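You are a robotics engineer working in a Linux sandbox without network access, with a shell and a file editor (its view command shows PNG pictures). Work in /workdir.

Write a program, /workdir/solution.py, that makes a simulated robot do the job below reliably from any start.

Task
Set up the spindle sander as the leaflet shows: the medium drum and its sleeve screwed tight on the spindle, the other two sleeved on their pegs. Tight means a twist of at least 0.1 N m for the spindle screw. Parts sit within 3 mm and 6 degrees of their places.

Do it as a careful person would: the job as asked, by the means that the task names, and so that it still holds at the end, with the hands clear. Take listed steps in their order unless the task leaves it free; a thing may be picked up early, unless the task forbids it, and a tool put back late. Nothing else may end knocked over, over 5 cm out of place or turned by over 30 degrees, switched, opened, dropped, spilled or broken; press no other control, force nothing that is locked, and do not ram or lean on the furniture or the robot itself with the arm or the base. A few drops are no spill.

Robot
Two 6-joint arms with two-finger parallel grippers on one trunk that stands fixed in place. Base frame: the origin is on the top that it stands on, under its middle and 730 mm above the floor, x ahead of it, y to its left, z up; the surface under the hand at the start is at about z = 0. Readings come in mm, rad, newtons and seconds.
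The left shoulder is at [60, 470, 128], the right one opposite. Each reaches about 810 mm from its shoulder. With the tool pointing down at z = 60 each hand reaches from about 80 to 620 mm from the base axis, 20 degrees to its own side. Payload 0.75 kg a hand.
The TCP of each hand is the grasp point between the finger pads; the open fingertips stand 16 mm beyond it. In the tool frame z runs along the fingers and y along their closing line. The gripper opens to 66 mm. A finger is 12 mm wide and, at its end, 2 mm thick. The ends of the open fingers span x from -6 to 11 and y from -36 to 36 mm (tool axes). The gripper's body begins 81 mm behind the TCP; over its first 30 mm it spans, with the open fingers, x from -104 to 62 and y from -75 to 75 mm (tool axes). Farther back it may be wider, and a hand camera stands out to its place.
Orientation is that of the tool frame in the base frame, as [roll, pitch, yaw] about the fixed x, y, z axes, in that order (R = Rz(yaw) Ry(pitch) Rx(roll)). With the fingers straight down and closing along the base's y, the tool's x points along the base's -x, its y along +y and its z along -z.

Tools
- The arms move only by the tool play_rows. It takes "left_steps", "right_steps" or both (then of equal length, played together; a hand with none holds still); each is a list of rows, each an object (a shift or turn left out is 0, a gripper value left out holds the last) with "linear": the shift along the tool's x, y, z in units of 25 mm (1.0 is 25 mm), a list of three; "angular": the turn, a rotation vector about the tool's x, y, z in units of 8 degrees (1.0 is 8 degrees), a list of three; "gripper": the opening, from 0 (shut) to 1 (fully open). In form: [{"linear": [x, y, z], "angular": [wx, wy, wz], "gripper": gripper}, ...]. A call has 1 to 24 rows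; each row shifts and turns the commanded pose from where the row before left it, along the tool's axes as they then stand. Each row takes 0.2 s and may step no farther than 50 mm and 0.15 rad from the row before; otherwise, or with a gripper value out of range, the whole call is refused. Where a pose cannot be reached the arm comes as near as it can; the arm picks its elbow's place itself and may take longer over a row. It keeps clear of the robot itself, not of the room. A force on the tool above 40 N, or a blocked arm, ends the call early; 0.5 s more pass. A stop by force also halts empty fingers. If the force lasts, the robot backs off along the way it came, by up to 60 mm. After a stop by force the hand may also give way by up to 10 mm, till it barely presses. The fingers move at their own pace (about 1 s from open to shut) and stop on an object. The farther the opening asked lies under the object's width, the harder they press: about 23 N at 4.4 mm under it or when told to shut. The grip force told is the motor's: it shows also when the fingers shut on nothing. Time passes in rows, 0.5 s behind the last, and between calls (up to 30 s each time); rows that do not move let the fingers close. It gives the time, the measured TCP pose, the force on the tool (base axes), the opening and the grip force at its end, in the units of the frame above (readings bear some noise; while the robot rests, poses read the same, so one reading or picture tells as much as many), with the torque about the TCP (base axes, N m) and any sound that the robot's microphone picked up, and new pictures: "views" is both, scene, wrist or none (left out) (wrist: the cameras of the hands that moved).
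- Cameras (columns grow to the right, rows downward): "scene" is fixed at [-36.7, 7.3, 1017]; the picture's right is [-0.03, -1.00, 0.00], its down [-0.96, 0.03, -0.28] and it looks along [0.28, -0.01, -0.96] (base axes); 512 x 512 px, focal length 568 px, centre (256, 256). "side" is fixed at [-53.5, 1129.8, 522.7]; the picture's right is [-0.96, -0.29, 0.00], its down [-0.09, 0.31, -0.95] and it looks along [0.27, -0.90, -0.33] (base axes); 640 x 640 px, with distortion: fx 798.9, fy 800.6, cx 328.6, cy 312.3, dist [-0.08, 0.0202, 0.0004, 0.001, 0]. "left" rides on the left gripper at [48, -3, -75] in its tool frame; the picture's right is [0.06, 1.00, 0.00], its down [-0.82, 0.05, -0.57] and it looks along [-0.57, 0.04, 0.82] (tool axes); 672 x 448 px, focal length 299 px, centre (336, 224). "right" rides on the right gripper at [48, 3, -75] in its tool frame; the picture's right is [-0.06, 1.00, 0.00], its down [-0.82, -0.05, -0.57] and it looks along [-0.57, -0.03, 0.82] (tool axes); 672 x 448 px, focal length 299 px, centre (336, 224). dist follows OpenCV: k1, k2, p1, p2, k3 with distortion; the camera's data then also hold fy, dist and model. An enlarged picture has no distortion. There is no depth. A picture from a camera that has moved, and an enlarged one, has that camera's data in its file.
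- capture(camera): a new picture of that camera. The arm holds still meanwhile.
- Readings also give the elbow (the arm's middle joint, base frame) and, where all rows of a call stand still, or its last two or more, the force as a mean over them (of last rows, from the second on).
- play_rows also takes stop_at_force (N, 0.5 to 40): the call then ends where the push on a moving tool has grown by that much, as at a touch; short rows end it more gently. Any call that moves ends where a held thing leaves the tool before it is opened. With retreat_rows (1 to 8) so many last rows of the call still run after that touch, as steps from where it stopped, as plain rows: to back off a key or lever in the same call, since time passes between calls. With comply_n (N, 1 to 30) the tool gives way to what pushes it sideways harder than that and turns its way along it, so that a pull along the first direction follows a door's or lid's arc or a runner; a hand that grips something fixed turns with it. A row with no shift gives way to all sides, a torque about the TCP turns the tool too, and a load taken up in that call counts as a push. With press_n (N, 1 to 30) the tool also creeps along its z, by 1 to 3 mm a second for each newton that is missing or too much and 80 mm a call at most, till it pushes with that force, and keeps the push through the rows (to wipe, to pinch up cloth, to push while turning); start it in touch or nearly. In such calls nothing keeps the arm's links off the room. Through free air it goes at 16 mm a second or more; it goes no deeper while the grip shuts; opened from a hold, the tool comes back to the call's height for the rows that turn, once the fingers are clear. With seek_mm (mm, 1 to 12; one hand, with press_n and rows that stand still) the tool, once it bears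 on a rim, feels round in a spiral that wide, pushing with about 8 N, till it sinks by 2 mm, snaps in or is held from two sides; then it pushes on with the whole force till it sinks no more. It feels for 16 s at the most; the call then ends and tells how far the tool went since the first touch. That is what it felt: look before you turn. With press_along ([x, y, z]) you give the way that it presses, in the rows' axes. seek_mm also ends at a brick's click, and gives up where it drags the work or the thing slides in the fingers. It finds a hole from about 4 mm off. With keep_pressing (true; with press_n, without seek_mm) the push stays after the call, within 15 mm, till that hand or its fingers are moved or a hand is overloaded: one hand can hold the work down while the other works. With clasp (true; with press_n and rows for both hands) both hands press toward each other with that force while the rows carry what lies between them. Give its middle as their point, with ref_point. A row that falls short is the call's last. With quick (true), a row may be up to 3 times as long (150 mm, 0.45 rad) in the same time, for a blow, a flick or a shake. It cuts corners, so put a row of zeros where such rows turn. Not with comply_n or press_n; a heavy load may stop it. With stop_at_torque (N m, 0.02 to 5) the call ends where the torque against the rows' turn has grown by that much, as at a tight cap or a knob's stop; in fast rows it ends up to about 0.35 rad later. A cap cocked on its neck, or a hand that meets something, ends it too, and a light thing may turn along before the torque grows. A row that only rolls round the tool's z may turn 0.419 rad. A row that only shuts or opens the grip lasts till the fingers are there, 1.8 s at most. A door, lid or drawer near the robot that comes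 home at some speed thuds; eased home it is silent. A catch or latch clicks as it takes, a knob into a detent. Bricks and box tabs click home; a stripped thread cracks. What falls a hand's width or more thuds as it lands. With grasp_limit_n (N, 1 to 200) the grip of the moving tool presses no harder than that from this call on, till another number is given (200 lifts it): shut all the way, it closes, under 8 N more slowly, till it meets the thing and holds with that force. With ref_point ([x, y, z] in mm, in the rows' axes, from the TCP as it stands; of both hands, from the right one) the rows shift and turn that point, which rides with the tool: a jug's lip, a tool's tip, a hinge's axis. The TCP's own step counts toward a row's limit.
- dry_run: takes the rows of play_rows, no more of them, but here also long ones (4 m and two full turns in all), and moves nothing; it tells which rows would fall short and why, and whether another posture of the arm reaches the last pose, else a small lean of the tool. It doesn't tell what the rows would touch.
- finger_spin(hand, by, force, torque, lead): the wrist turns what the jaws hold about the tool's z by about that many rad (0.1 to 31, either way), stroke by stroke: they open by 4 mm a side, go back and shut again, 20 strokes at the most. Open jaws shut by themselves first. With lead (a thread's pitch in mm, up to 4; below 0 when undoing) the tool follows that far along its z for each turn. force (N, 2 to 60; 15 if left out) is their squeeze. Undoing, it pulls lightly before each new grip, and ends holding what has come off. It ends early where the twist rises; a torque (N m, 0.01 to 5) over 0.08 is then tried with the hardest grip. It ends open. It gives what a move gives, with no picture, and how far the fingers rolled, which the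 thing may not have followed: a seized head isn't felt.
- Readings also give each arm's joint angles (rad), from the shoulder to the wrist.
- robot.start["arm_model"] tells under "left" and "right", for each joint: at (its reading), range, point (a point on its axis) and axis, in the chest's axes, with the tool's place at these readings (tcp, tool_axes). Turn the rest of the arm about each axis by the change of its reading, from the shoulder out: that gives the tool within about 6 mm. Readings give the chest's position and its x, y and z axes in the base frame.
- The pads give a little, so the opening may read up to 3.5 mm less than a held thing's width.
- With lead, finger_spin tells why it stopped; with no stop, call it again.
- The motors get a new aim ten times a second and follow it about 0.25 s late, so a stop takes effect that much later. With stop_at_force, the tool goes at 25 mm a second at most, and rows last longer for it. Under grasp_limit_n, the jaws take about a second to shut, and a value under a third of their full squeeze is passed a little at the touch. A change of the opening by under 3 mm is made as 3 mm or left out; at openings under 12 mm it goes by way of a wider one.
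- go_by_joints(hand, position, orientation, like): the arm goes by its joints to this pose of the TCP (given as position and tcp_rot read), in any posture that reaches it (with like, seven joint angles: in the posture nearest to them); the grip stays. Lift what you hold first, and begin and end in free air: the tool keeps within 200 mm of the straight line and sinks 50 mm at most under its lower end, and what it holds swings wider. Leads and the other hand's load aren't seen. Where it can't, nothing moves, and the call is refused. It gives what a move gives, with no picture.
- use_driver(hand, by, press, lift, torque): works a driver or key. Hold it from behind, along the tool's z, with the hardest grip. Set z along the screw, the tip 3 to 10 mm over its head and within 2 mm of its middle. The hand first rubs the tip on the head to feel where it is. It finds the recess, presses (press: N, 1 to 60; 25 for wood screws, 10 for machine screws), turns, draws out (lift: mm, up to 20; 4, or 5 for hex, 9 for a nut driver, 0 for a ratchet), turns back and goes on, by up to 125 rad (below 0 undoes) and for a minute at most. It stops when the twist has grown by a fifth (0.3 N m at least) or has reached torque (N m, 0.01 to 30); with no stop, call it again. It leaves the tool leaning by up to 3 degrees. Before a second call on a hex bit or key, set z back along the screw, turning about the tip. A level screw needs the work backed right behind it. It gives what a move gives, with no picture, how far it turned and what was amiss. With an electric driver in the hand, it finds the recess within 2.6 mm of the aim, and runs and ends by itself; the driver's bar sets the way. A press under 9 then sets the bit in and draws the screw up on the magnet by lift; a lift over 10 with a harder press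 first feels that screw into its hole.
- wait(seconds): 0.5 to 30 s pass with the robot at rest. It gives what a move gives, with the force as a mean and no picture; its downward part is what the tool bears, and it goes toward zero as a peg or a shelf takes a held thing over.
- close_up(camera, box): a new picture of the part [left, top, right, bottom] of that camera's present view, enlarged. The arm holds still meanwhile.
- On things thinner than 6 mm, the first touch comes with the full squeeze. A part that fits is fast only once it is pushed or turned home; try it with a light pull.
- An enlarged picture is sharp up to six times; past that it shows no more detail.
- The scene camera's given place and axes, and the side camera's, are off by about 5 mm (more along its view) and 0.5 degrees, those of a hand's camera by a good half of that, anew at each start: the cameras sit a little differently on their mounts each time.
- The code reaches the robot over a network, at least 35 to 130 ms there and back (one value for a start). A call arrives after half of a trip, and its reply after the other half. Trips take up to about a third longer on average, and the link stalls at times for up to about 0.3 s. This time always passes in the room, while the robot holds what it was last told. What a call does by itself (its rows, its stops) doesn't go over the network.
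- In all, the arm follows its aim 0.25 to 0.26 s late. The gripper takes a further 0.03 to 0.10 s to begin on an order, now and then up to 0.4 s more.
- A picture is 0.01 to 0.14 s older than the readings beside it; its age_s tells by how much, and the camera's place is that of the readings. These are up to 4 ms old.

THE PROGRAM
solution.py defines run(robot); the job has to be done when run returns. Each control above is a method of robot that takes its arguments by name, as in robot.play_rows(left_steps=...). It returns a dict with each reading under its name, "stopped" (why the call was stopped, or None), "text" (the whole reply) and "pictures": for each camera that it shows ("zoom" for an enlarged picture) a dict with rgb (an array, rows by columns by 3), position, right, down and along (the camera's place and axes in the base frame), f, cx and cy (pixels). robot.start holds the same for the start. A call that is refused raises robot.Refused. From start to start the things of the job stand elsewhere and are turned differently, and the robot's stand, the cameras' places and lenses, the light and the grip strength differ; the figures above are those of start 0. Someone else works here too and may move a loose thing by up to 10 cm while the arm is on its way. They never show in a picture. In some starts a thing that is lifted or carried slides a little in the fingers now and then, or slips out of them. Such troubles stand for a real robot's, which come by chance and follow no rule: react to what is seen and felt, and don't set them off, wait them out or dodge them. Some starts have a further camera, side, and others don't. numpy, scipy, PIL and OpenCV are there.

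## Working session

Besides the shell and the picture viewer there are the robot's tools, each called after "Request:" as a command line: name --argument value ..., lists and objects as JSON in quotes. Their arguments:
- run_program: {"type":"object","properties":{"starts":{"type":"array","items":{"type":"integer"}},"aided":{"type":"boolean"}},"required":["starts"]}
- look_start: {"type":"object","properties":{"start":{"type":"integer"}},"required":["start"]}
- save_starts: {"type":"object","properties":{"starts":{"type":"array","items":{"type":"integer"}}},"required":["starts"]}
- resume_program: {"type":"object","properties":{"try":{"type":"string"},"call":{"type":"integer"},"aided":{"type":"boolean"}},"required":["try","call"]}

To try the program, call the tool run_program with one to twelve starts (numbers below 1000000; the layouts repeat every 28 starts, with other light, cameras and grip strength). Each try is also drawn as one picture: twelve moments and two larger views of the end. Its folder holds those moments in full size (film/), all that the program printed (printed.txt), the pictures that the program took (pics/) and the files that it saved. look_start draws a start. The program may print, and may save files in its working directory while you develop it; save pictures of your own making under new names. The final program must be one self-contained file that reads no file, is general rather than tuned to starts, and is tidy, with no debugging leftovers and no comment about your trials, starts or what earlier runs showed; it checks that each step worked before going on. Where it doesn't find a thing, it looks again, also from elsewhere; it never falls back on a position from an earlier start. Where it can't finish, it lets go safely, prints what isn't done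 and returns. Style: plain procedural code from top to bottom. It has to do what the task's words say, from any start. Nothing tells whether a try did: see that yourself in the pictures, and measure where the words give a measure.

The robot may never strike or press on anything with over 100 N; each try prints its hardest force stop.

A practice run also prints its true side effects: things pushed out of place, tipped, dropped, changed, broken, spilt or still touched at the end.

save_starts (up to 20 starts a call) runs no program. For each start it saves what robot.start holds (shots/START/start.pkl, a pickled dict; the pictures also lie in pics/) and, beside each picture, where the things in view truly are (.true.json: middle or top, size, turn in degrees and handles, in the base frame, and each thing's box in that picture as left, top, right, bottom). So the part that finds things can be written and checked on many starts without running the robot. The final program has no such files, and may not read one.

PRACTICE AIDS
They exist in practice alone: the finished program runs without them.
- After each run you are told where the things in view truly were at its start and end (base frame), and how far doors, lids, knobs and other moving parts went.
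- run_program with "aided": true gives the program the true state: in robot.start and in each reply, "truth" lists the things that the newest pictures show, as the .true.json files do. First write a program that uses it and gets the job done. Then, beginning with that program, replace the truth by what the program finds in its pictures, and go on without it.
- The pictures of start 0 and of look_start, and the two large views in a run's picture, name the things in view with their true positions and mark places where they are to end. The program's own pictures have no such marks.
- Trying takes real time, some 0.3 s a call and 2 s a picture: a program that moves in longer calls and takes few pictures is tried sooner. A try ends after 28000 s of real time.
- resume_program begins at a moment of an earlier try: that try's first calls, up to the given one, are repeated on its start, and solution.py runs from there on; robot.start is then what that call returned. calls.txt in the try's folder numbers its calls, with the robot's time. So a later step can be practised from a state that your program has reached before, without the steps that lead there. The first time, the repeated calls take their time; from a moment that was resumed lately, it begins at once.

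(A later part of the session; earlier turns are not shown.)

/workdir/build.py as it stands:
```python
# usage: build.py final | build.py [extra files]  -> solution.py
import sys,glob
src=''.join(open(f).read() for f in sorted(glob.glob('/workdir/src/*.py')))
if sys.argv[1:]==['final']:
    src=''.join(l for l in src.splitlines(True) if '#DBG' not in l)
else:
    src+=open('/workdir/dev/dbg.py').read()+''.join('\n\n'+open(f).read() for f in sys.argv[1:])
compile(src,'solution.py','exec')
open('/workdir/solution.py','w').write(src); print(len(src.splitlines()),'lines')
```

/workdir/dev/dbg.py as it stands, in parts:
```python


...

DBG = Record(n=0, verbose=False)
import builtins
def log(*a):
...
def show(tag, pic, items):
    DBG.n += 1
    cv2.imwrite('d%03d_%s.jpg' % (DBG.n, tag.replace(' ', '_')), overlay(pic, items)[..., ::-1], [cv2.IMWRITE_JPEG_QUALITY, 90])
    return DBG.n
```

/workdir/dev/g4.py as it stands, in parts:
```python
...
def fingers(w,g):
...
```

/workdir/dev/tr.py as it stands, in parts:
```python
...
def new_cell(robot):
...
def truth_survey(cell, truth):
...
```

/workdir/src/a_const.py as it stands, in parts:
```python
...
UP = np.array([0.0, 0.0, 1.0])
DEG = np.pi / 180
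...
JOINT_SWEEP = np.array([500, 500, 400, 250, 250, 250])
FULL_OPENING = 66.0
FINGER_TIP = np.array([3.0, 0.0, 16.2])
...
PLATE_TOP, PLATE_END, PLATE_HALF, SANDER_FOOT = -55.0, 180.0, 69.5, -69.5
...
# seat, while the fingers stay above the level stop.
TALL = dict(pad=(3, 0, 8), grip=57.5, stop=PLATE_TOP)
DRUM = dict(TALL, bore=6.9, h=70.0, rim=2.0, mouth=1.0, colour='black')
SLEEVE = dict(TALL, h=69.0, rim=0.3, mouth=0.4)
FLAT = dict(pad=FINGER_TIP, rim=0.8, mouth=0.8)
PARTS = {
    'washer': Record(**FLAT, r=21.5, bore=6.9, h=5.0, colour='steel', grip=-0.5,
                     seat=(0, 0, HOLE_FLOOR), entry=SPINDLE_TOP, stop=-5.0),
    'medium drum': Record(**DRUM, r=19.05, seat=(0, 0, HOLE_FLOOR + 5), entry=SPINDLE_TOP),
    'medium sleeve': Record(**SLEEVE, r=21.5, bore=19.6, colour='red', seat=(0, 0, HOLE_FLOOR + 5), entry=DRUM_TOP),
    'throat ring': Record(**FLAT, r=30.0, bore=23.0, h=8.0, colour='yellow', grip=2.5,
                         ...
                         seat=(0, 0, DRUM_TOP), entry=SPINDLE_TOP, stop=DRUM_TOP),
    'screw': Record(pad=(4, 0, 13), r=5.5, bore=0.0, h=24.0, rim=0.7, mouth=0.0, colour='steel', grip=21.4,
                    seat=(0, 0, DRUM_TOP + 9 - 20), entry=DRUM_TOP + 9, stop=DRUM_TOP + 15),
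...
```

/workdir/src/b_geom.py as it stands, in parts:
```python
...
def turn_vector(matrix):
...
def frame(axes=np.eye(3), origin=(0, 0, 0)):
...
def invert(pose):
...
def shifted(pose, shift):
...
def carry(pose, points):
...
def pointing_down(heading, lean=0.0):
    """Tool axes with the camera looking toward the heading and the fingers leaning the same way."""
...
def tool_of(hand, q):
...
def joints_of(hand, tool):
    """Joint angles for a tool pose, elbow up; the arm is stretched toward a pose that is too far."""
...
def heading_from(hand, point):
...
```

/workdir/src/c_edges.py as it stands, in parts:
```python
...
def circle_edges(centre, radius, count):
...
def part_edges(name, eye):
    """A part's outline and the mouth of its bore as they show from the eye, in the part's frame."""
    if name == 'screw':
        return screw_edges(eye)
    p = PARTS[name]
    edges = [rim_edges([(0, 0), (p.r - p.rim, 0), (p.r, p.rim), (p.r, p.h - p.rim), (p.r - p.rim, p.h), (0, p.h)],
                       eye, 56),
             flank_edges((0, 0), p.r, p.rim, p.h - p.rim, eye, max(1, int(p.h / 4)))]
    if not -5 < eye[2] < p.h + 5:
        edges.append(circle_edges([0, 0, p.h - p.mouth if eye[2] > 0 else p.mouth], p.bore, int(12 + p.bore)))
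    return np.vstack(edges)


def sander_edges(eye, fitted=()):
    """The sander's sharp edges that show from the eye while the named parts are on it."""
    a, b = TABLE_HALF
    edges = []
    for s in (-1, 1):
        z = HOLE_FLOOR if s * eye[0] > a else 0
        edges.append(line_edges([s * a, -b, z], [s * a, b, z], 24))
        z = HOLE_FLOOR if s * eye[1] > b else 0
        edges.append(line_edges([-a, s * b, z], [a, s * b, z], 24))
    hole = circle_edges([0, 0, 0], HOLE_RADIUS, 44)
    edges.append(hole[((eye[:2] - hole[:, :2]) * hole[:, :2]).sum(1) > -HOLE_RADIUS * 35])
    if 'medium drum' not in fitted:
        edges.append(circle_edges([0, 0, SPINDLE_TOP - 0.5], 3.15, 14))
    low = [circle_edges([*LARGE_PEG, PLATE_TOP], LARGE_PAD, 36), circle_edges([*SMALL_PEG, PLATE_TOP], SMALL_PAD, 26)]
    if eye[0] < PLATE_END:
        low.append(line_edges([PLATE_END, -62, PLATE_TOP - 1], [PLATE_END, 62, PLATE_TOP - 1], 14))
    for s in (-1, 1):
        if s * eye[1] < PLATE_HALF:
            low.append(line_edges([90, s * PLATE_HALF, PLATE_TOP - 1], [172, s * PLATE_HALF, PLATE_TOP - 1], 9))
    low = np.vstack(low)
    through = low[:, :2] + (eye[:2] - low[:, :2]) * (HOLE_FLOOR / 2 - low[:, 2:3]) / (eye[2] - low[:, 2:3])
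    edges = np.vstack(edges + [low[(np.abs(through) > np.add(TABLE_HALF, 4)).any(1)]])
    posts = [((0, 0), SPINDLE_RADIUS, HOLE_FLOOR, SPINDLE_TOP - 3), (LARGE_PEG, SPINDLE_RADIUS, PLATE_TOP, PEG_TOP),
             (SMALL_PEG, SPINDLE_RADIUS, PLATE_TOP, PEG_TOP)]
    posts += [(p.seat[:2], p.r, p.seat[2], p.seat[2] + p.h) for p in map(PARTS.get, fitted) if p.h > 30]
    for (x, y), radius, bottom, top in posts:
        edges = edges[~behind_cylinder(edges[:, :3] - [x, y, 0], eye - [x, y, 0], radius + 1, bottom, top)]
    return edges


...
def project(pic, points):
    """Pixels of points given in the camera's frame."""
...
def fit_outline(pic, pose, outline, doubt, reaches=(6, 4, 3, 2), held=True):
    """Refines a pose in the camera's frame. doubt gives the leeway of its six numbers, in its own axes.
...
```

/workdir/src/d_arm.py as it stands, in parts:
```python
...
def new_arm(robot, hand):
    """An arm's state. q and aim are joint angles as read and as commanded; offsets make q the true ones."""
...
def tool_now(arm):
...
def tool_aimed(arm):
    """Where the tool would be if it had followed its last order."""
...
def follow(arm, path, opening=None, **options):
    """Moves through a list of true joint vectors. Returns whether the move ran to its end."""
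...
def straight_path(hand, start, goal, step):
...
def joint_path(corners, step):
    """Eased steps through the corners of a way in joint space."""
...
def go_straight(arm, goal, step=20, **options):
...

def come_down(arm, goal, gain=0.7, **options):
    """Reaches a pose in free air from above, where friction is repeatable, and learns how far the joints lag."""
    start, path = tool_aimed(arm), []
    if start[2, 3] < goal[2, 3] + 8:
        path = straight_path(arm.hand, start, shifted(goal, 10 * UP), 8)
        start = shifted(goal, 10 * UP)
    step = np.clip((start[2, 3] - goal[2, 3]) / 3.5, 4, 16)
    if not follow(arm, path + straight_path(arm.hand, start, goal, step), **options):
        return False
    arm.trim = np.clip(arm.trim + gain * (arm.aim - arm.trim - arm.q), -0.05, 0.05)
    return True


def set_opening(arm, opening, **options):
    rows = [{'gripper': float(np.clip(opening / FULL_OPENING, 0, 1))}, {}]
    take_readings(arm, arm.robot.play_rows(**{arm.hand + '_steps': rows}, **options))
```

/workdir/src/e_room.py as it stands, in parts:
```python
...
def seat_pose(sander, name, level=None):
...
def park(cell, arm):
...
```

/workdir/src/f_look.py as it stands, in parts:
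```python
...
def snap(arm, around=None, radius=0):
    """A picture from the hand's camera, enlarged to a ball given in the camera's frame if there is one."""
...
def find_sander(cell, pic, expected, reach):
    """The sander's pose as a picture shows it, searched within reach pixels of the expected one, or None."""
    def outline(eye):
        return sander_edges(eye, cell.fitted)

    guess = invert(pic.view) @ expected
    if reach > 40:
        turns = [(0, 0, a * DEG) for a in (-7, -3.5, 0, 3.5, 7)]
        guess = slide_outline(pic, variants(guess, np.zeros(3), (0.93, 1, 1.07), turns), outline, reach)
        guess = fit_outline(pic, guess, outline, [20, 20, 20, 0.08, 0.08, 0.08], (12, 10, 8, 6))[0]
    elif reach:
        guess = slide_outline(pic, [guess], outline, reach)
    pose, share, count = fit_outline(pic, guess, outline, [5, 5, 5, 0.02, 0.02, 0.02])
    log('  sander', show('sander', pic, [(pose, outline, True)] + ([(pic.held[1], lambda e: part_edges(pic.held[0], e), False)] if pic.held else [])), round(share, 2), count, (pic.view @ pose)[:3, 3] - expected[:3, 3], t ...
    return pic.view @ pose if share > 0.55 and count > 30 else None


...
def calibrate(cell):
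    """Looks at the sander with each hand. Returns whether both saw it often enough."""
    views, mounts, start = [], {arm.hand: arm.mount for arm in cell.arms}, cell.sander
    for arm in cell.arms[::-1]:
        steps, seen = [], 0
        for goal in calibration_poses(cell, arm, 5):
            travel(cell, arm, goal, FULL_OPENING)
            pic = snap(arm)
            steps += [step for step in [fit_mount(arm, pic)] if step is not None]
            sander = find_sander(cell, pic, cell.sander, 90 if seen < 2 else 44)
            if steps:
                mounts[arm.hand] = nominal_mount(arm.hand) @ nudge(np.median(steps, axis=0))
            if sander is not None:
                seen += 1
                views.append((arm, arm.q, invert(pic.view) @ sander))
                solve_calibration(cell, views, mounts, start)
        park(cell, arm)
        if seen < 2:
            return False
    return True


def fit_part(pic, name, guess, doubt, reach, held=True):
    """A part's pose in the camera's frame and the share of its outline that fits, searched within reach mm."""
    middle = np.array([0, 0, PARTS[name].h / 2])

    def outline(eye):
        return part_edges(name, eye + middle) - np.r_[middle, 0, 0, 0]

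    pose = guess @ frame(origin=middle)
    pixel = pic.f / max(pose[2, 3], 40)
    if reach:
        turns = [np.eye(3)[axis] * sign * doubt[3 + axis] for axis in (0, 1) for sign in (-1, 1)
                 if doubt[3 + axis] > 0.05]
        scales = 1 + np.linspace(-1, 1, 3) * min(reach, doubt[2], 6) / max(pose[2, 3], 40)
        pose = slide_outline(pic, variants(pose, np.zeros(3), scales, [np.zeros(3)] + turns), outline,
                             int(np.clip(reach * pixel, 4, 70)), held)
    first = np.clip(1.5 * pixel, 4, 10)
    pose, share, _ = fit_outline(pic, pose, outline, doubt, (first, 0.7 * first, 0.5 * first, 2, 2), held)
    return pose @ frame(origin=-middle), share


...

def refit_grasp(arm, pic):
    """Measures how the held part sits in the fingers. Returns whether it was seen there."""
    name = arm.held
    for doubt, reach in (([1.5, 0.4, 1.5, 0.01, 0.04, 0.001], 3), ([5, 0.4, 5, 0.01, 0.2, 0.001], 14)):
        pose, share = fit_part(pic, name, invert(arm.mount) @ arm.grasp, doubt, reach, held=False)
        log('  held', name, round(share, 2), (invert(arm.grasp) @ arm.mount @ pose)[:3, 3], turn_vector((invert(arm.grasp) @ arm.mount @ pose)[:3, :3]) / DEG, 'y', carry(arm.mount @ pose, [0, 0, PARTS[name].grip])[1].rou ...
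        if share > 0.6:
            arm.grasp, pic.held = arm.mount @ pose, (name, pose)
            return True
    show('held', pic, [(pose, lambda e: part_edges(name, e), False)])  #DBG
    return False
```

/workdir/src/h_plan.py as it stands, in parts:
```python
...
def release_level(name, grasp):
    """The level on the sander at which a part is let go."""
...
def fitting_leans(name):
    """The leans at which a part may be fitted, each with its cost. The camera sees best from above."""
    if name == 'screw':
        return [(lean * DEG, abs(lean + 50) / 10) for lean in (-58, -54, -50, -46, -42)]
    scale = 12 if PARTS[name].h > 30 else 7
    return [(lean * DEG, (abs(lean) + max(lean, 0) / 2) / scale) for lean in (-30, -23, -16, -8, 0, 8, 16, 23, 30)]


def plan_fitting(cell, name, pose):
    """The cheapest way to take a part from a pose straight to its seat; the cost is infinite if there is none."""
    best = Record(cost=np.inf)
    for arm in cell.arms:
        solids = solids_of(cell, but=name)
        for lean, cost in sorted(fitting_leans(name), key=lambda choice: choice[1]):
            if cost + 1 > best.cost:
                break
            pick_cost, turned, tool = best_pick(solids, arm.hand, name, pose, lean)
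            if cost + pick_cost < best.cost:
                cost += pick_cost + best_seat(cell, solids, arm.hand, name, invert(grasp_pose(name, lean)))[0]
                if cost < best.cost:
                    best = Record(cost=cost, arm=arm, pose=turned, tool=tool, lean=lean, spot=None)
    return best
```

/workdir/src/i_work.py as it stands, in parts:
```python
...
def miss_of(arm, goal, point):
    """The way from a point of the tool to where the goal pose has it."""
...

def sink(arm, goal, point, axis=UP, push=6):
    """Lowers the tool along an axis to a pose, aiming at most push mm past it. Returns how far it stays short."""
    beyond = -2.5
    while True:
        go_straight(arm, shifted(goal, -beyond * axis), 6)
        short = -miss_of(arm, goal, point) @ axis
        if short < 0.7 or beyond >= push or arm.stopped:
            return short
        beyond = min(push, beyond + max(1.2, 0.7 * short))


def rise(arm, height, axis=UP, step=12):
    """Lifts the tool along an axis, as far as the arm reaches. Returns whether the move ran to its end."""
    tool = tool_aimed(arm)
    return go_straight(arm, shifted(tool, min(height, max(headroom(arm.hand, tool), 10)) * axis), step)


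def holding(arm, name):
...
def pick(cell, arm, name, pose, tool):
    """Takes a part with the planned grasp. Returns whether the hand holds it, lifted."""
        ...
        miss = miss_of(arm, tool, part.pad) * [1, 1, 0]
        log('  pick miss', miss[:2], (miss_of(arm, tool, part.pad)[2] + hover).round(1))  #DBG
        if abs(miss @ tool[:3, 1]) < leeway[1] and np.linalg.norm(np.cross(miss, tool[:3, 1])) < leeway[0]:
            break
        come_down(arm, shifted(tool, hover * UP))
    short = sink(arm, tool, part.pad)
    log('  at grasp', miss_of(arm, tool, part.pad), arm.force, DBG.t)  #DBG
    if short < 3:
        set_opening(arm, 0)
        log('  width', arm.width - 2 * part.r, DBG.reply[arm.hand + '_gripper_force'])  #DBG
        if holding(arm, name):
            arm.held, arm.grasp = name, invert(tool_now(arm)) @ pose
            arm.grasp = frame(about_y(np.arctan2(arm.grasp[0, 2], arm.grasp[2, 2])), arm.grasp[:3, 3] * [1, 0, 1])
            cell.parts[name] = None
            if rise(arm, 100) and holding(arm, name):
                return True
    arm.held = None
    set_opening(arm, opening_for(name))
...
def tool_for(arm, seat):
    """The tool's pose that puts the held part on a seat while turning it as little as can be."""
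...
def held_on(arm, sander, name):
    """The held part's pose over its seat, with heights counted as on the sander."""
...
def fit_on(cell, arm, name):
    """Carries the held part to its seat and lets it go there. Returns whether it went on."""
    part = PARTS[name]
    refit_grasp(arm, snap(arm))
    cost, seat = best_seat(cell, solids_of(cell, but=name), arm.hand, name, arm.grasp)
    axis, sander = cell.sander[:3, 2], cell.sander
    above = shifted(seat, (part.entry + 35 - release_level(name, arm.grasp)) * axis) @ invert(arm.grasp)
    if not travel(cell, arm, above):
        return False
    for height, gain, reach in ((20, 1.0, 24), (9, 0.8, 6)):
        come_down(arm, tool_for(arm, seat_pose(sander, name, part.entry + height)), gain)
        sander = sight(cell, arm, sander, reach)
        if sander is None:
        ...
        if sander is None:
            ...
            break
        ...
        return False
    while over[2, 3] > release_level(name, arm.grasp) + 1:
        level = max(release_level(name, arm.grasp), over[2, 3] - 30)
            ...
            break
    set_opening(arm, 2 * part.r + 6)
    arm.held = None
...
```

View /workdir/v/m.png

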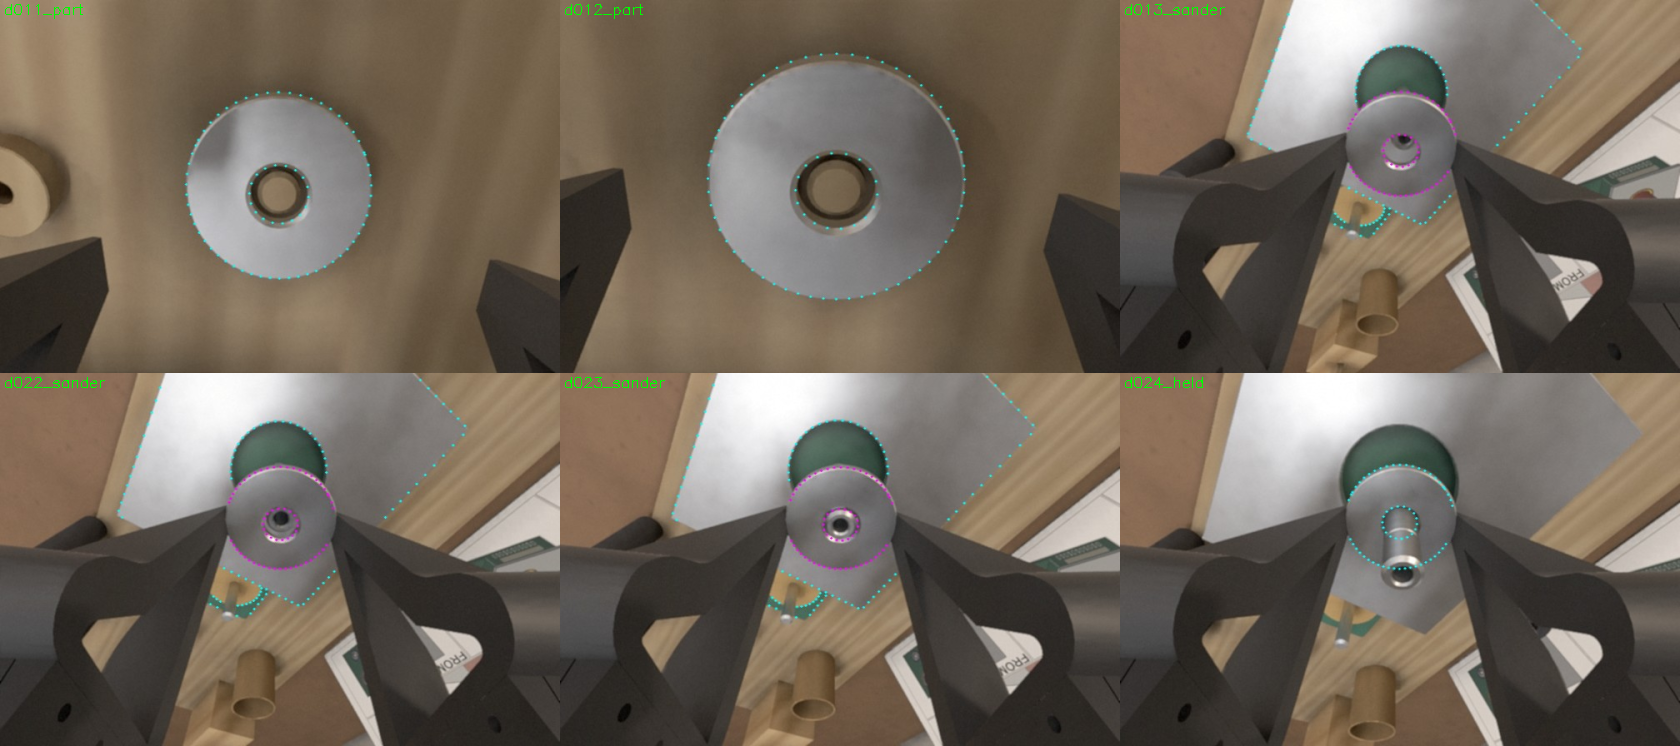

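```bash
cd /workdir && cat > dev/x2.py <<'E'
def run(robot):
    import pickle
    L, R = new_arm(robot, 'left'), new_arm(robot, 'right')
    follow(R, joint_path([R.q, joints_of('right', frame(pointing_down(0), [250, -470, 330]))], 40))
    rng = np.random.default_rng(1); pt = np.array([3, 0, 16.]); out = []
    for k, (x, y, z) in enumerate([(280, 10, 180), (220, 100, 240), (330, 160, 170)]):
        G = frame(pointing_down(heading_from('left', (x, y)) + rng.uniform(-1, 1)), [x, y, z])
        follow(L, joint_path([L.aim, joints_of('left', shifted(G, 20 * UP))], 40))
        q = joints_of('left', G); dq = joints_of('left', shifted(G, 20 * UP)) - q
        log(k, 'dq', dq * 1000)
        for s, (amp, fr) in enumerate([(1, [.85, .55, .25, .07, 0]), (1, [.5, 0]), (1, [.75, .5, .25, 0]), (0, [.85, .55, .25, .07, 0]), (1, [0])]):
            E = []; D = []
            for i in range(6):
                L.trim = rng.uniform(-.004, .004, 6)
                least = amp * np.array([.02, .03, .03, .02, .02, .02])
                sg = np.where(np.abs(dq) > .004, np.sign(dq), [1, -1, -1, 1, 1, 1])
                hop = sg * np.maximum(np.abs(dq), least)
                follow(L, [q + hop * .7, q + hop, q + hop] + [q + hop * f for f in fr])
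                e = carry(tool_now(L), pt) - carry(tool_of('left', L.aim), pt); E.append(e); out.append((k, s, L.q - L.aim))
                if i > 2:
                    follow(L, [joints_of('left', shifted(G, -h * UP)) for h in (3, 6, 8)]); D.append(carry(tool_now(L), pt) - carry(tool_of('left', L.aim), pt) - e)
            log(k, s, 'mean', np.mean(E, 0).round(1), 'sd', np.std(E, 0, ddof=1), 'joint sd', (np.std([o[2] for o in out[-6:]], 0, ddof=1) * 1000).round(1), 'down', np.mean(D, 0).round(1), np.std(D, 0, ddof=1).round(1))
E
python3 build.py dev/x2.py
```

```text
1088 lines
```

Request:
run_program --starts '[0]'

```text
start 0: the program ran to its end; ended at 231 s after 139 calls; force stops 0; side effects: none; picture: runs/012_start0/film.png
truly, at the start (base frame, mm): spindle sander middle [281.0, -39.0, 82.0], turned -89.0 degrees; bottom washer middle [354.0, 155.0, 23.0], turned -89.0 degrees; medium rubber drum middle [425.0, -25.0, 47.0], turned 12.0 degrees; medium sanding sleeve middle [309.0, 324.0, 47.0], turned -42.0 degrees; small rubber drum middle [164.0, -151.0, 47.0], turned 176.0 degrees; small sanding sleeve middle [293.0, -229.0, 47.0], turned 69.0 degrees; large rubber drum middle [180.0, -250.0, 47.0], turned 97.0 degrees; large sanding sleeve middle [416.0, -250.0, 47.0], turned -121.0 degrees; throat ring middle [347.0, 240.0, 26.0], turned -89.0 degrees; clamp disc middle [267.0, -320.0, 17.0], turned 31.0 degrees; spindle screw middle [266.0, 268.0, 16.0], turned 11.0 degrees; spindle sander board middle [321.0, -36.0, 12.0], turned -89.0 degrees; electric cross screwdriver middle [424.0, -374.0, 171.0], turned -89.0 degrees; way bar (green end pushed in: it drives in; red: o middle [420.0, -374.0, 120.0], slid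 to 5.0 (shut -5.0, open 5.0); electric cross screwdriver shaft middle [425.0, -374.0, 67.0], turned to -0.0 degrees (shut 0.0, open 360.0); tool block middle [425.0, -374.0, 47.0], turned -89.0 degrees
truly, at the end (base frame, mm): spindle sander middle [281.0, -39.0, 82.0], turned -89.0 degrees; bottom washer middle [354.0, 155.0, 23.0], turned -89.0 degrees; medium rubber drum middle [425.0, -25.0, 47.0], turned 12.0 degrees; medium sanding sleeve middle [309.0, 324.0, 47.0], turned -42.0 degrees; small rubber drum middle [164.0, -151.0, 47.0], turned 176.0 degrees; small sanding sleeve middle [293.0, -229.0, 47.0], turned 69.0 degrees; large rubber drum middle [180.0, -250.0, 47.0], turned 97.0 degrees; large sanding sleeve middle [416.0, -250.0, 47.0], turned -121.0 degrees; throat ring middle [347.0, 240.0, 26.0], turned -89.0 degrees; clamp disc middle [267.0, -320.0, 17.0], turned 31.0 degrees; spindle screw middle [266.0, 268.0, 16.0], turned 11.0 degrees; electric cross screwdriver middle [424.0, -374.0, 171.0], turned -89.0 degrees; spindle sander board middle [321.0, -36.0, 12.0], turned -89.0 degrees; way bar (green end pushed in: it drives in; red: o middle [420.0, -374.0, 120.0], slid to 5.0 (shut -5.0, open 5.0); spindle sander leaflet middle [600.0, 18.0, 133.0], turned -91.0 degrees; electric cross screwdriver shaft middle [425.0, -374.0, 67.0], turned to -0.0 degrees (shut 0.0, open 360.0)
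truly, parts that move: way bar (green end pushed in: it drives in; red: o slides from -5 (shut) to 5 (open) mm: 5 at the start, 5 to 5 on the way, 5 at the end; electric cross screwdriver shaft turns from 0 (shut) to 360 (open) degrees: -0 at the start, -0 to -0 on the way, -0 at the end
```

```bash
cd /workdir && d=$(ls -d runs/* | tail -1); sort -k2,2 -s $d/log.txt | sed 's/  */ /g'
```

```text
0 0 mean [-0.8 -2.7 -6.1] sd [0.62 0.46 1.71] joint sd [1.2 3. 4.5 1.3 3.4 2.1] down [ 0. 0.8 -1.6] [0.6 0.2 1.6]
1 0 mean [-1.8 -1.3 -3.9] sd [0.42 0.28 0.88] joint sd [1.2 1.1 2. 1.9 1. 2. ] down [0.4 0.4 0.9] [0.7 0.5 1.9]
2 0 mean [-2.4 0.6 5.3] sd [0.7 0.58 0.45] joint sd [2.2 1.4 1.6 2. 2.7 2.3] down [0.3 0.1 0.2] [0.5 1. 0.4]
0 1 mean [-0.4 -1.7 -8.5] sd [0.83 0.89 1.53] joint sd [ 1.6 5.5 12.5 2. 8.4 1.9] down [ 0.8 -0.6 2.5] [0.4 0.8 1.6]
1 1 mean [-1.8 -0.9 -3.8] sd [0.93 0.64 1.21] joint sd [2.5 3. 6.8 0.7 6.1 4.1] down [ 0.3 0.6 -0.3] [0.4 0.7 0.8]
2 1 mean [-2.5 0.3 5.1] sd [0.46 0.95 0.49] joint sd [0.9 3.4 3.4 2. 2.1 1.6] down [-0.2 0.6 -0.6] [0.9 1.2 0.1]
0 2 mean [-0.4 -2.1 -8. ] sd [0.58 0.33 1.65] joint sd [1.2 2.7 7.1 2.5 5.7 3.2] down [ 0.1 0.2 -0. ] [0.5 0.5 0.9]
1 2 mean [-2.1 -1.8 -3.8] sd [0.42 0.62 0.59] joint sd [1.8 3.3 5.6 1.3 5.1 1.5] down [0.4 0.2 1.2] [0.7 0.3 0.7]
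2 2 mean [-2.5 0.1 5.1] sd [0.51 0.79 0.86] joint sd [1.5 3.5 3.9 1.8 3.3 2. ] down [ 0.4 -0.1 -0.3] [0.3 0.2 0.7]
0 3 mean [ 2. -0.2 -5.7] sd [1.1 0.95 1.49] joint sd [2.4 3.8 5. 1.6 4. 2.5] down [ 0.1 -0.2 -2. ] [0.3 0.6 2.5]
1 3 mean [-0.1 0.2 -2.1] sd [0.81 0.27 2.04] joint sd [1.6 5.1 5. 2.5 5.5 1.7] down [ 0. -0.1 0.1] [0.1 0.4 1.2]
2 3 mean [-0.4 0.8 2.1] sd [1.11 0.88 1.1 ] joint sd [2.8 1.9 4.1 2. 3.7 2.3] down [-0.5 0.4 0.9] [0.3 0.6 0.3]
0 4 mean [-1.1 -0.9 -8. ] sd [1.45 0.95 1.28] joint sd [2.5 2.9 4.8 1.7 2.5 1.2] down [1.2 0.1 1.5] [0.7 0.8 1.5]
1 4 mean [-2. -0.6 -3.6] sd [0.67 0.19 1.06] joint sd [2. 1.8 4. 1.9 4. 1.3] down [ 0.8 0.5 -0.2] [0.5 1.1 0.9]
2 4 mean [-3. -0.2 6.9] sd [2.08 1.86 0.51] joint sd [ 3.2 8.7 12.3 1.6 5.7 3.6] down [ 0.6 0.6 -1. ] [1.4 1.6 1.2]
0 dq [ 0. 15.04 -93.18 -0. 78.15 -0. ]
1 dq [ 0. 8.41 -78.51 0. 70.1 0. ]
2 dq [ 0. -7.37 -56.91 0. 64.28 0. ]
```

```bash
cd /workdir && python3 - <<'E'
p='/workdir/src/d_arm.py'; s=open(p).read()
a=s.index("def come_down"); b=s.index("def set_opening")
s=s[:a]+'''def come_down(arm, goal, gain=0.7):
    """Reaches a pose in free air and learns how far the joints lag there.

    Each joint arrives from beyond the play of its friction, and in the direction that it needs to go on
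    downward. That makes the lag repeatable.
    """
    q, above = joints_of(arm.hand, goal), shifted(goal, 20 * UP)
    back = joints_of(arm.hand, above) - q
    back = np.where(np.abs(back) > 0.008, np.sign(back), np.sign(RUN_UP)) * np.clip(np.abs(back), np.abs(RUN_UP), 0.12)
    start = tool_aimed(arm)
    if np.linalg.norm(start[:3, 3] - goal[:3, 3]) > 36:
        path = straight_path(arm.hand, start, above, 18)
    else:
        path = [(arm.aim - arm.trim + arm.offsets + q + back) / 2]
    if not follow(arm, path + [q + share * back for share in (1, 1, 0.85, 0.55, 0.25, 0.07, 0)]):
        return False
    arm.trim = np.clip(arm.trim + gain * (arm.aim - arm.trim - arm.q), -0.06, 0.06)
    return True


'''+s[b:]
open(p,'w').write(s)
p='/workdir/src/a_const.py'; s=open(p).read()
s=s.replace("FULL_OPENING = 66.0","RUN_UP = np.array([0.017, -0.03, -0.03, -0.024, 0.02, 0.02])\nFULL_OPENING = 66.0")
s=s.replace("'washer': Record(**FLAT, r","'washer': Record(**dict(FLAT, rim=0.5, mouth=1.2), r")
open(p,'w').write(s)

p='/workdir/src/c_edges.py'; s=open(p).read()
s=s.replace('''    if not -5 < eye[2] < p.h + 5:
        edges.append(circle_edges([0, 0, p.h - p.mouth if eye[2] > 0 else p.mouth], p.bore, int(12 + p.bore)))
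''','''    if not -5 < eye[2] < p.h + 5:
        face, inward = (p.h, -1) if eye[2] > 0 else (0, 1)
        if name == 'washer':
            rim = circle_edges([0, 0, face], p.r - p.rim, 56)
            edges += [rim[rim[:, :2] @ (eye[:2] - 0) > p.r ** 2], circle_edges([0, 0, face], p.bore + p.mouth, 20)]
        else:
            edges.append(circle_edges([0, 0, face + inward * p.mouth], p.bore, int(12 + p.bore)))
''')
open(p,'w').write(s)

p='/workdir/src/f_look.py'; s=open(p).read()
a=s.index("def refit_grasp")
s=s[:a]+'''def measure_grasp(arm):
    """Measures from a close look how the held part sits in the fingers. Returns whether it was seen there."""
    name, part = arm.held, PARTS[arm.held]
    guess = invert(arm.mount) @ arm.grasp
    pic = snap(arm, carry(guess, [0, 0, part.h * 0.6]), np.hypot(part.r, part.h / 2) + 8)
    for doubt, reach in (([1.5, 0.4, 1.5, 0.01, 0.015, 0.001], 3), ([5, 0.4, 5, 0.01, 0.2, 0.001], 14)):
        pose, share = fit_part(pic, name, guess, doubt, reach, held=False)
        log('  held', name, show('held', pic, [(pose, lambda e: part_edges(name, e), False)]), round(share, 2), (invert(guess) @ pose)[:3, 3], turn_vector((invert(guess) @ pose)[:3, :3]) / DEG, 'y', carry(arm.mount @ pose, [0, 0, PARTS[name].grip])[1].round(2))  #DBG
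        if share > 0.5:
            arm.grasp = arm.mount @ pose
            return True
    return False


def grasp_unchanged(arm, pic):
    """Whether a picture shows the held part where it was measured."""
    known = invert(arm.mount) @ arm.grasp
    pose, share = fit_part(pic, arm.held, known, [1, 0.4, 1, 0.01, 0.03, 0.001], 3, held=False)
    ends = [[0, 0, 0], [0, 0, PARTS[arm.held].h]]
    moved = np.abs(project(pic, carry(pose, ends)) - project(pic, carry(known, ends))).max()
    if not (share > 0.45 and moved < 1.8): log('  changed', round(share, 2), round(moved, 1))  #DBG
    return share > 0.45 and moved < 1.8
'''
open(p,'w').write(s)

p='/workdir/src/i_work.py'; s=open(p).read()
s=s.replace('''    pic = snap(arm)
    return find_sander(cell, pic, sander, reach) if holding(arm, arm.held) and refit_grasp(arm, pic) else None''','''    pic = snap(arm)
    if not (holding(arm, arm.held) and (grasp_unchanged(arm, pic) or measure_grasp(arm))):
        return None
    pic.held = arm.held, invert(arm.mount) @ arm.grasp
    return find_sander(cell, pic, sander, reach)''')
s=s.replace("    refit_grasp(arm, snap(arm))\n","    measure_grasp(arm)\n")
a=s.index("    while over[2, 3] > release_level"); b=s.index("    set_opening(arm, 2 * part.r + 6)")
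s=s[:a]+'''    goal = tool_for(arm, seat_pose(sander, name, release_level(name, arm.grasp)))
    if over[2, 3] > release_level(name, arm.grasp) + 10:
        go_straight(arm, shifted(goal, 6 * axis), 5, stop_at_force=20)
    short = sink(arm, goal, arm.grasp[:3, 3], axis)
    over = held_on(arm, sander, name)
    log(' down', round(short, 1), over[:3, 3] - part.seat[2] * UP, over[:2, 2] / DEG, arm.force)  #DBG
'''+s[b:]
s=s.replace('''    beyond = -2.5
    while True:''','''    beyond = max(-2.5, miss_of(arm, goal, point) @ axis - (goal - tool_aimed(arm))[:3, 3] @ axis * 0 if False else -2.5, ((goal - tool_aimed(arm))[:3, 3] @ axis))
    while True:''').replace("max(-2.5, miss_of(arm, goal, point) @ axis - (goal - tool_aimed(arm))[:3, 3] @ axis * 0 if False else -2.5, ((goal - tool_aimed(arm))[:3, 3] @ axis))","max(-2.5, (goal - tool_aimed(arm))[:3, 3] @ axis)")
open(p,'w').write(s)
p='/workdir/dev/dbg.py'; s=open(p).read()
s=s.replace("    return DBG.n\n","    if items and DBG.keep:\n        import pickle\n        pickle.dump((tag, Record(f=pic.f, centre=pic.centre, view=pic.view, held=pic.held, png=cv2.imencode('.png', pic.rgb)[1], free=np.packbits(pic.free)), [i[0] for i in items]), open('d%03d.pkl' % DBG.n, 'wb'))\n    return DBG.n\n").replace("verbose=False","verbose=False, keep=True")
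open(p,'w').write(s)
E
cat > dev/x4.py <<'E'
def dump(cell, name):
    import pickle
    pickle.dump(Record(**{**vars(cell), 'robot': None, 'arms': [Record(**{**vars(a), 'robot': None}) for a in cell.arms]}), open(name + '.pkl', 'wb'))
def run(robot):
    cell = new_cell(robot); truth_survey(cell, robot.start['truth'])
    for arm in cell.arms: park(cell, arm)
    log(calibrate(cell), DBG.t)
    for name in list(PARTS)[:6]:
        plan = plan_fitting(cell, name, cell.parts[name]); arm = plan.arm
        log('=====', name, round(plan.cost, 1), arm.hand, round(plan.lean / DEG), DBG.t)
        for o in cell.arms:
            if o is not arm: park(cell, o)
        if not pick(cell, arm, name, plan.pose, plan.tool): print('no pick', name); return
        if not fit_on(cell, arm, name): print('no fit', name); return
        set_opening(arm, 66); pic = snap(arm); S = find_sander(cell, pic, cell.sander, 20)
        dump(cell, name); p = PARTS[name]
        M = invert(pic.view) @ seat_pose(S, name)
        z = snap(arm, carry(M, [0, 0, p.h * .6]), np.hypot(p.r, p.h / 2) + 6); show('after', z, [(M, lambda e: part_edges(name, e), True)])
E
python3 build.py dev/tr.py dev/x4.py
```

```text
1133 lines
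```

Request:
run_program --starts '[0]' --aided true

```text
start 0: the program ran to its end; ended at 174 s after 91 calls; force stops 0; side effects: sd drum medium is still touched; picture: runs/013_start0/film.png
truly, at the start (base frame, mm): spindle sander middle [281.0, -39.0, 82.0], turned -89.0 degrees; bottom washer middle [354.0, 155.0, 23.0], turned -89.0 degrees; medium rubber drum middle [425.0, -25.0, 47.0], turned 12.0 degrees; medium sanding sleeve middle [309.0, 324.0, 47.0], turned -42.0 degrees; small rubber drum middle [164.0, -151.0, 47.0], turned 176.0 degrees; small sanding sleeve middle [293.0, -229.0, 47.0], turned 69.0 degrees; large rubber drum middle [180.0, -250.0, 47.0], turned 97.0 degrees; large sanding sleeve middle [416.0, -250.0, 47.0], turned -121.0 degrees; throat ring middle [347.0, 240.0, 26.0], turned -89.0 degrees; clamp disc middle [267.0, -320.0, 17.0], turned 31.0 degrees; spindle screw middle [266.0, 268.0, 16.0], turned 11.0 degrees; spindle sander board middle [321.0, -36.0, 12.0], turned -89.0 degrees; electric cross screwdriver middle [424.0, -374.0, 171.0], turned -89.0 degrees; way bar (green end pushed in: it drives in; red: o middle [420.0, -374.0, 120.0], slid to 5.0 (shut -5.0, open 5.0); electric cross screwdriver shaft middle [425.0, -374.0, 67.0], turned to -0.0 degrees (shut 0.0, open 360.0); tool block middle [425.0, -374.0, 47.0], turned -89.0 degrees
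truly, at the end (base frame, mm): spindle sander middle [281.0, -39.0, 82.0], turned -89.0 degrees; bottom washer middle [280.0, 9.0, 77.0], turned -60.0 degrees; medium rubber drum middle [278.0, 9.0, 193.0], turned 29.0 degrees; medium sanding sleeve middle [309.0, 324.0, 47.0], turned -42.0 degrees; small rubber drum middle [164.0, -151.0, 47.0], turned 176.0 degrees; small sanding sleeve middle [293.0, -229.0, 47.0], turned 69.0 degrees; large rubber drum middle [180.0, -250.0, 47.0], turned 97.0 degrees; large sanding sleeve middle [416.0, -250.0, 47.0], turned -121.0 degrees; throat ring middle [348.0, 240.0, 26.0], turned -89.0 degrees; spindle screw middle [266.0, 268.0, 16.0], turned 11.0 degrees; spindle sander board middle [321.0, -36.0, 12.0], turned -89.0 degrees; spindle sander leaflet middle [600.0, 18.0, 133.0], turned -91.0 degrees; electric cross screwdriver middle [424.0, -374.0, 171.0], turned -89.0 degrees; way bar (green end pushed in: it drives in; red: o middle [420.0, -374.0, 120.0], slid to 5.0 (shut -5.0, open 5.0); electric cross screwdriver shaft middle [425.0, -374.0, 67.0], turned to -0.1 degrees (shut 0.0, open 360.0); tool block middle [425.0, -374.0, 47.0], turned -89.0 degrees
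truly, parts that move: way bar (green end pushed in: it drives in; red: o slides from -5 (shut) to 5 (open) mm: 5 at the start, 5 to 5 on the way, 5 at the end; electric cross screwdriver shaft turns from 0 (shut) to 360 (open) degrees: -0 at the start, -0.1 to -0 on the way, -0.1 at the end
no fit medium drum
```

```bash
cd /workdir && ./lg | grep -v "^ sander .* \(1.0\|0.9[0-9]*\) "
```

```text
===== washer 1.9 left 0 81.1
travel left 0 0 44.1 [255. 69.]
 part washer 11 0.73 [353.08 153.01 22.01] [-0.92 -1.99 -0.99] [-0. 0. 1.]
 part washer 12 0.74 [352.76 153.01 21.93] [-0.32 0. -0.08] [-0. 0. 1.]
 pick miss [-0.84 0.83] 0.2
 at grasp [-0.24 0.15 -0.17] [1.3 -1.6 1.4] 95.1
 width -0.8999999999999986 23.3
 held washer 13 0.68 [0.01 -0.01 0.82] [-0.24 -0.15 0.] y -0.01
travel left 0 1 11.9 [54. 37.]
 hover [0.34 0.24 4.12] [-0.3 -0.14] [3.9 -7.6 1.1]
 entered [-0.53 0.77 -5.71] [-0.19 0.55] [3.4 -7.7 0.8]
 down 7.7 [0.95 0.66 11.9] [-1.69 -0.03] [-0.4 -0.8 1.9]
===== medium drum 3.4 right -16 127.1
travel left 1 0 13.5 [29. 255.]
travel right 0 0 23.3 [180. 79.]
 part medium drum 20 0.95 [424. -29.42 46.68] [-1. -4.42 -0.32] [0.01 -0.01 1.]
 part medium drum 21 0.96 [424.72 -29.7 47.59] [0.73 -0.27 0.91] [0.01 -0.01 1.]
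 pick miss [1. -0.52] 0.5
 at grasp [1.36 0.3 2.75] [-1.4 -1.1 0.1] 153.5
 width -3.5 22.8
 held medium drum 22 0.44 [0.23 -0.37 -0.55] [0.07 -0.16 0.] y -0.44
 held medium drum 23 0.33 [15.11 -0.04 -1.52] [-0.02 -13.3 -0.] y -0.02
travel right 0 1 12.2 [59. 37.]
 changed 0.58 1.8
 held medium drum 25 0.53 [0.09 -0.64 -0.72] [-0.14 -0.04 0.] y -0.49
 hover [-1.65 -0.72 4.41] [0.26 -0.09] [2. 7.2 0.5]
 changed 0.56 2.1
 held medium drum 28 0.41 [0.48 0.26 -0.9] [0.19 -0.16 0.] y -0.42
 held medium drum 29 0.52 [-9.05 0.67 -0.68] [0.17 9.89 -0.02] y 0.01
 hover [-3.06 7.27 3.06] [4.63 -8.48] [2.1 6.5 1.2]
 changed 0.43 2.9
 held medium drum 31 0.33 [-0.84 -0.33 1.51] [-0.11 -0.26 0.] y -0.21
 held medium drum 32 0.46 [15.46 -0.01 0.14] [0.12 -14.35 0.01] y -0.13
```

```bash
cd /workdir && d=$(ls -d runs/* | tail -1); grep -v "held\|sander" $d/log.txt | grep STOP; python3 m.py 3 560 $d/d013*.jpg $d/d019*.jpg $d/d021*.jpg $d/d022*.jpg $d/d027*.jpg $d/d028*.jpg; sed -n 44,56p $d/calls.txt | cut -c1-150
```

```text
44 106.5 s play_rows
45 108.6 s play_rows
46 108.7 s close_up
47 110.9 s play_rows
48 111.0 s close_up
49 113.2 s play_rows
50 113.3 s close_up
51 114.3 s play_rows
52 115.1 s play_rows
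53 115.2 s close_up
54 119.4 s play_rows
55 120.2 s play_rows
56 121.1 s play_rows
```

View /workdir/v/m.png

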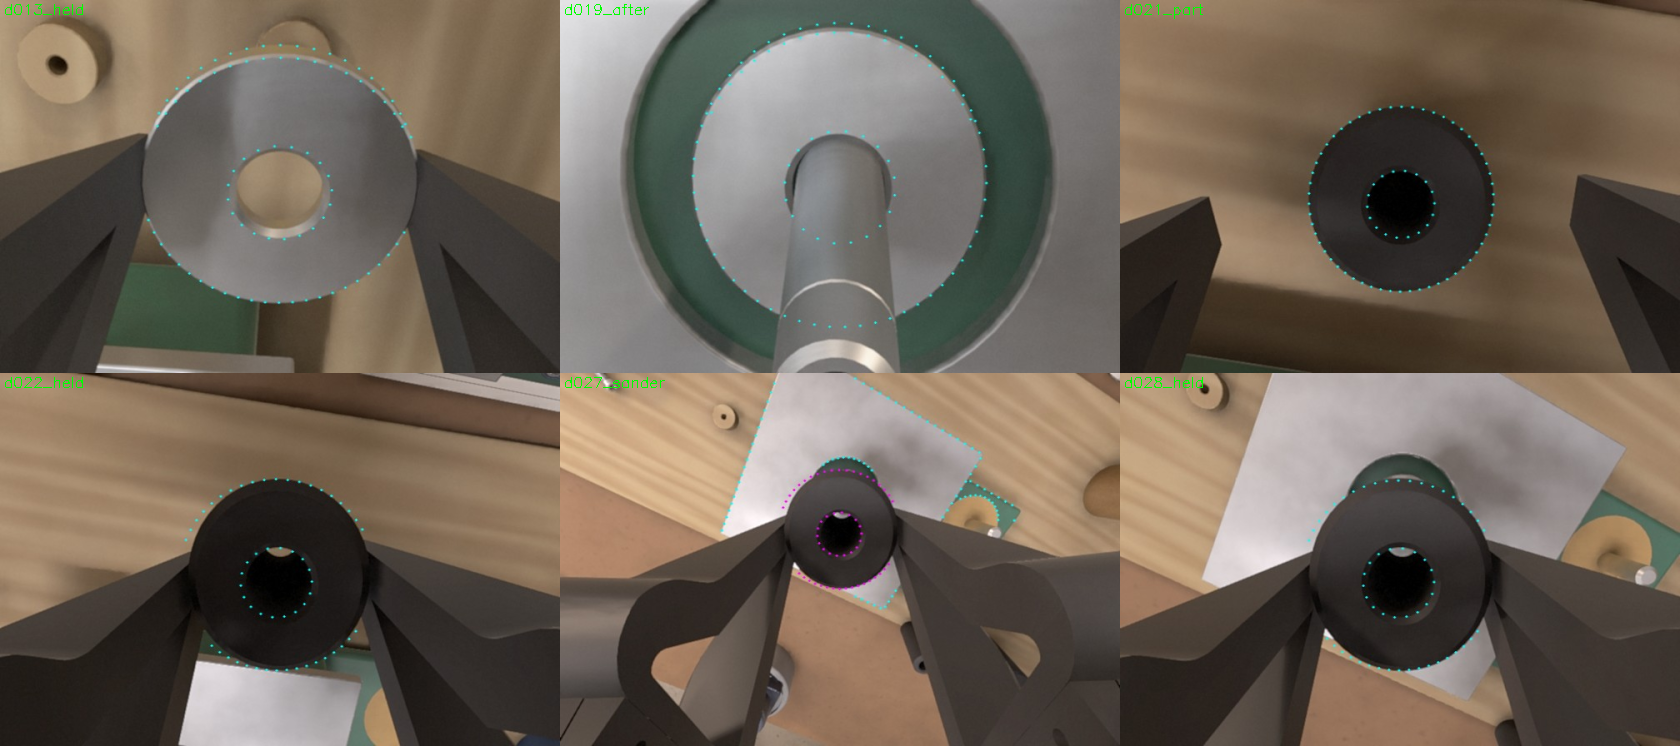

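```bash
cd /workdir && python3 - <<'E'
p='/workdir/src/c_edges.py'; s=open(p).read()
a=s.index("    if not -5 < eye[2] < p.h + 5:"); b=s.index("def sander_edges")
s=s[:a]+'''    if not -5 < eye[2] < p.h + 5:
        near, far = (p.h - p.mouth, p.mouth) if eye[2] > 0 else (p.mouth, p.h - p.mouth)
        bore = circle_edges([0, 0, far], p.bore, int(20 + p.bore))
        through = bore[:, :2] + (eye[:2] - bore[:, :2]) * (near - far) / (eye[2] - far)
        edges += [circle_edges([0, 0, near], p.bore, int(12 + p.bore)),
                  bore[np.linalg.norm(through, axis=1) < p.bore - 0.5]]
    if name == 'washer':
        face = circle_edges([0, 0, p.h if eye[2] > 0 else 0], p.r - p.rim, 56)
        edges.append(face[face[:, :2] @ eye[:2] > p.r ** 2])
    return np.vstack(edges)


'''+s[b:]
open(p,'w').write(s)

p='/workdir/src/f_look.py'; s=open(p).read()
s=s.replace('''def fit_part(pic, name, guess, doubt, reach, held=True):
    """A part's pose in the camera's frame and the share of its outline that fits, searched within reach mm."""
    middle = np.array([0, 0, PARTS[name].h / 2])

    def outline(eye):
        return part_edges(name, eye + middle) - np.r_[middle, 0, 0, 0]

''','''def fit_part(pic, name, guess, doubt, reach, width=None):
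    """A part's pose in the camera's frame and the share of its outline that fits, searched within reach mm.

    With a width, the part is the one in the fingers, which squeeze a soft part out of round.
    """
    part, held = PARTS[name], width is None
    middle = np.array([0, 0, part.h / 2])
    oval = np.array([1, 1 if held or part.h < 30 else min(1, (width + PAD_GIVE) / 2 / part.r), 1])

    def outline(eye):
        return part_edges(name, eye / oval + middle) * np.tile(oval, 2) - np.r_[middle, 0, 0, 0]

    DBG.outline = lambda e: outline(e - middle) + np.r_[middle, 0, 0, 0]  #DBG
''')
s=s.replace("doubt, reach, held=False)","doubt, reach, arm.width)").replace("0.001], 3, held=False)","0.001], 3, arm.width)")
s=s.replace("[(pose, lambda e: part_edges(name, e), False)]), round(share","[(pose, DBG.outline, False)]), round(share")
s=s.replace("pose, share, count = fit_outline(pic, guess, outline, [5, 5, 5, 0.02, 0.02, 0.02])","pose, share, count = fit_outline(pic, guess, outline, [5, 5, 5] + [0.02 if reach > 40 else 0.005] * 3)")
open(p,'w').write(s)

p='/workdir/src/a_const.py'; s=open(p).read()
s=s.replace("FULL_OPENING = 66.0","FULL_OPENING, PAD_GIVE = 66.0, 0.4")
s=s.replace("TALL = dict(pad=(3, 0, 8), grip=57.5, stop=PLATE_TOP)","TALL = dict(pad=(3, 0, 8), grip=57.5, stop=PLATE_TOP, squeeze=8)")
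s=s.replace("FLAT = dict(pad=FINGER_TIP, rim=0.8, mouth=0.8)","FLAT = dict(pad=FINGER_TIP, rim=0.8, mouth=0.8, squeeze=200)")
s=s.replace("colour='steel', grip=21.4,","colour='steel', grip=21.4, squeeze=200,")
s=s.replace("dict(FLAT, rim=0.5, mouth=1.2), r=21.5, bore=6.9","dict(FLAT, rim=0.8, mouth=1.0), r=21.5, bore=6.85")
open(p,'w').write(s)

p='/workdir/src/h_plan.py'; s=open(p).read()
a=s.index("    scale = 12 if"); b=s.index("def plan_fitting")
s=s[:a]+'''    if PARTS[name].h > 30:
        return [(lean * DEG, abs(lean) / 12) for lean in (-30, 0, 8, 15, 22, 30)]
    return [(lean * DEG, abs(lean) / 7) for lean in (-30, -22, -15, -8, 0, 8, 15, 22, 30)]


'''+s[b:]
s=s.replace(" each with its cost. The camera sees best from above."," each with its cost. At these the camera sees its lower end.")
open(p,'w').write(s)

p='/workdir/src/i_work.py'; s=open(p).read()
a=s.index("def sink"); b=s.index("def rise")
s=s[:a]+'''def sink(arm, goal, point, axis=UP, push=5):
    """Lowers the tool along an axis to a pose or till it pushes with that force. Returns how far it stays short."""
    free = arm.force @ axis
    beyond = max(-2.5, (goal - tool_aimed(arm))[:3, 3] @ axis)
    for step in range(10):
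        if not go_straight(arm, shifted(goal, -beyond * axis), 6):
            break
        short = -miss_of(arm, goal, point) @ axis
        log('   sink', round(beyond, 1), round(short, 1), arm.force)  #DBG
        if short < 0.7 or arm.force @ axis - free > push or beyond > 12:
            break
        lag = arm.aim - arm.trim - arm.q
        arm.trim = arm.trim + 0.35 * np.clip(lag, -0.012, 0.012) * [0, 1, 0, 0, 0, 0]
        beyond += np.clip(0.4 * short, 1, 3)
    return -miss_of(arm, goal, point) @ axis


'''+s[b:]
s=s.replace("        set_opening(arm, 0)\n","        set_opening(arm, 0, grasp_limit_n=part.squeeze)\n")
open(p,'w').write(s)
E
python3 build.py dev/tr.py dev/x4.py
```

```text
1148 lines
```

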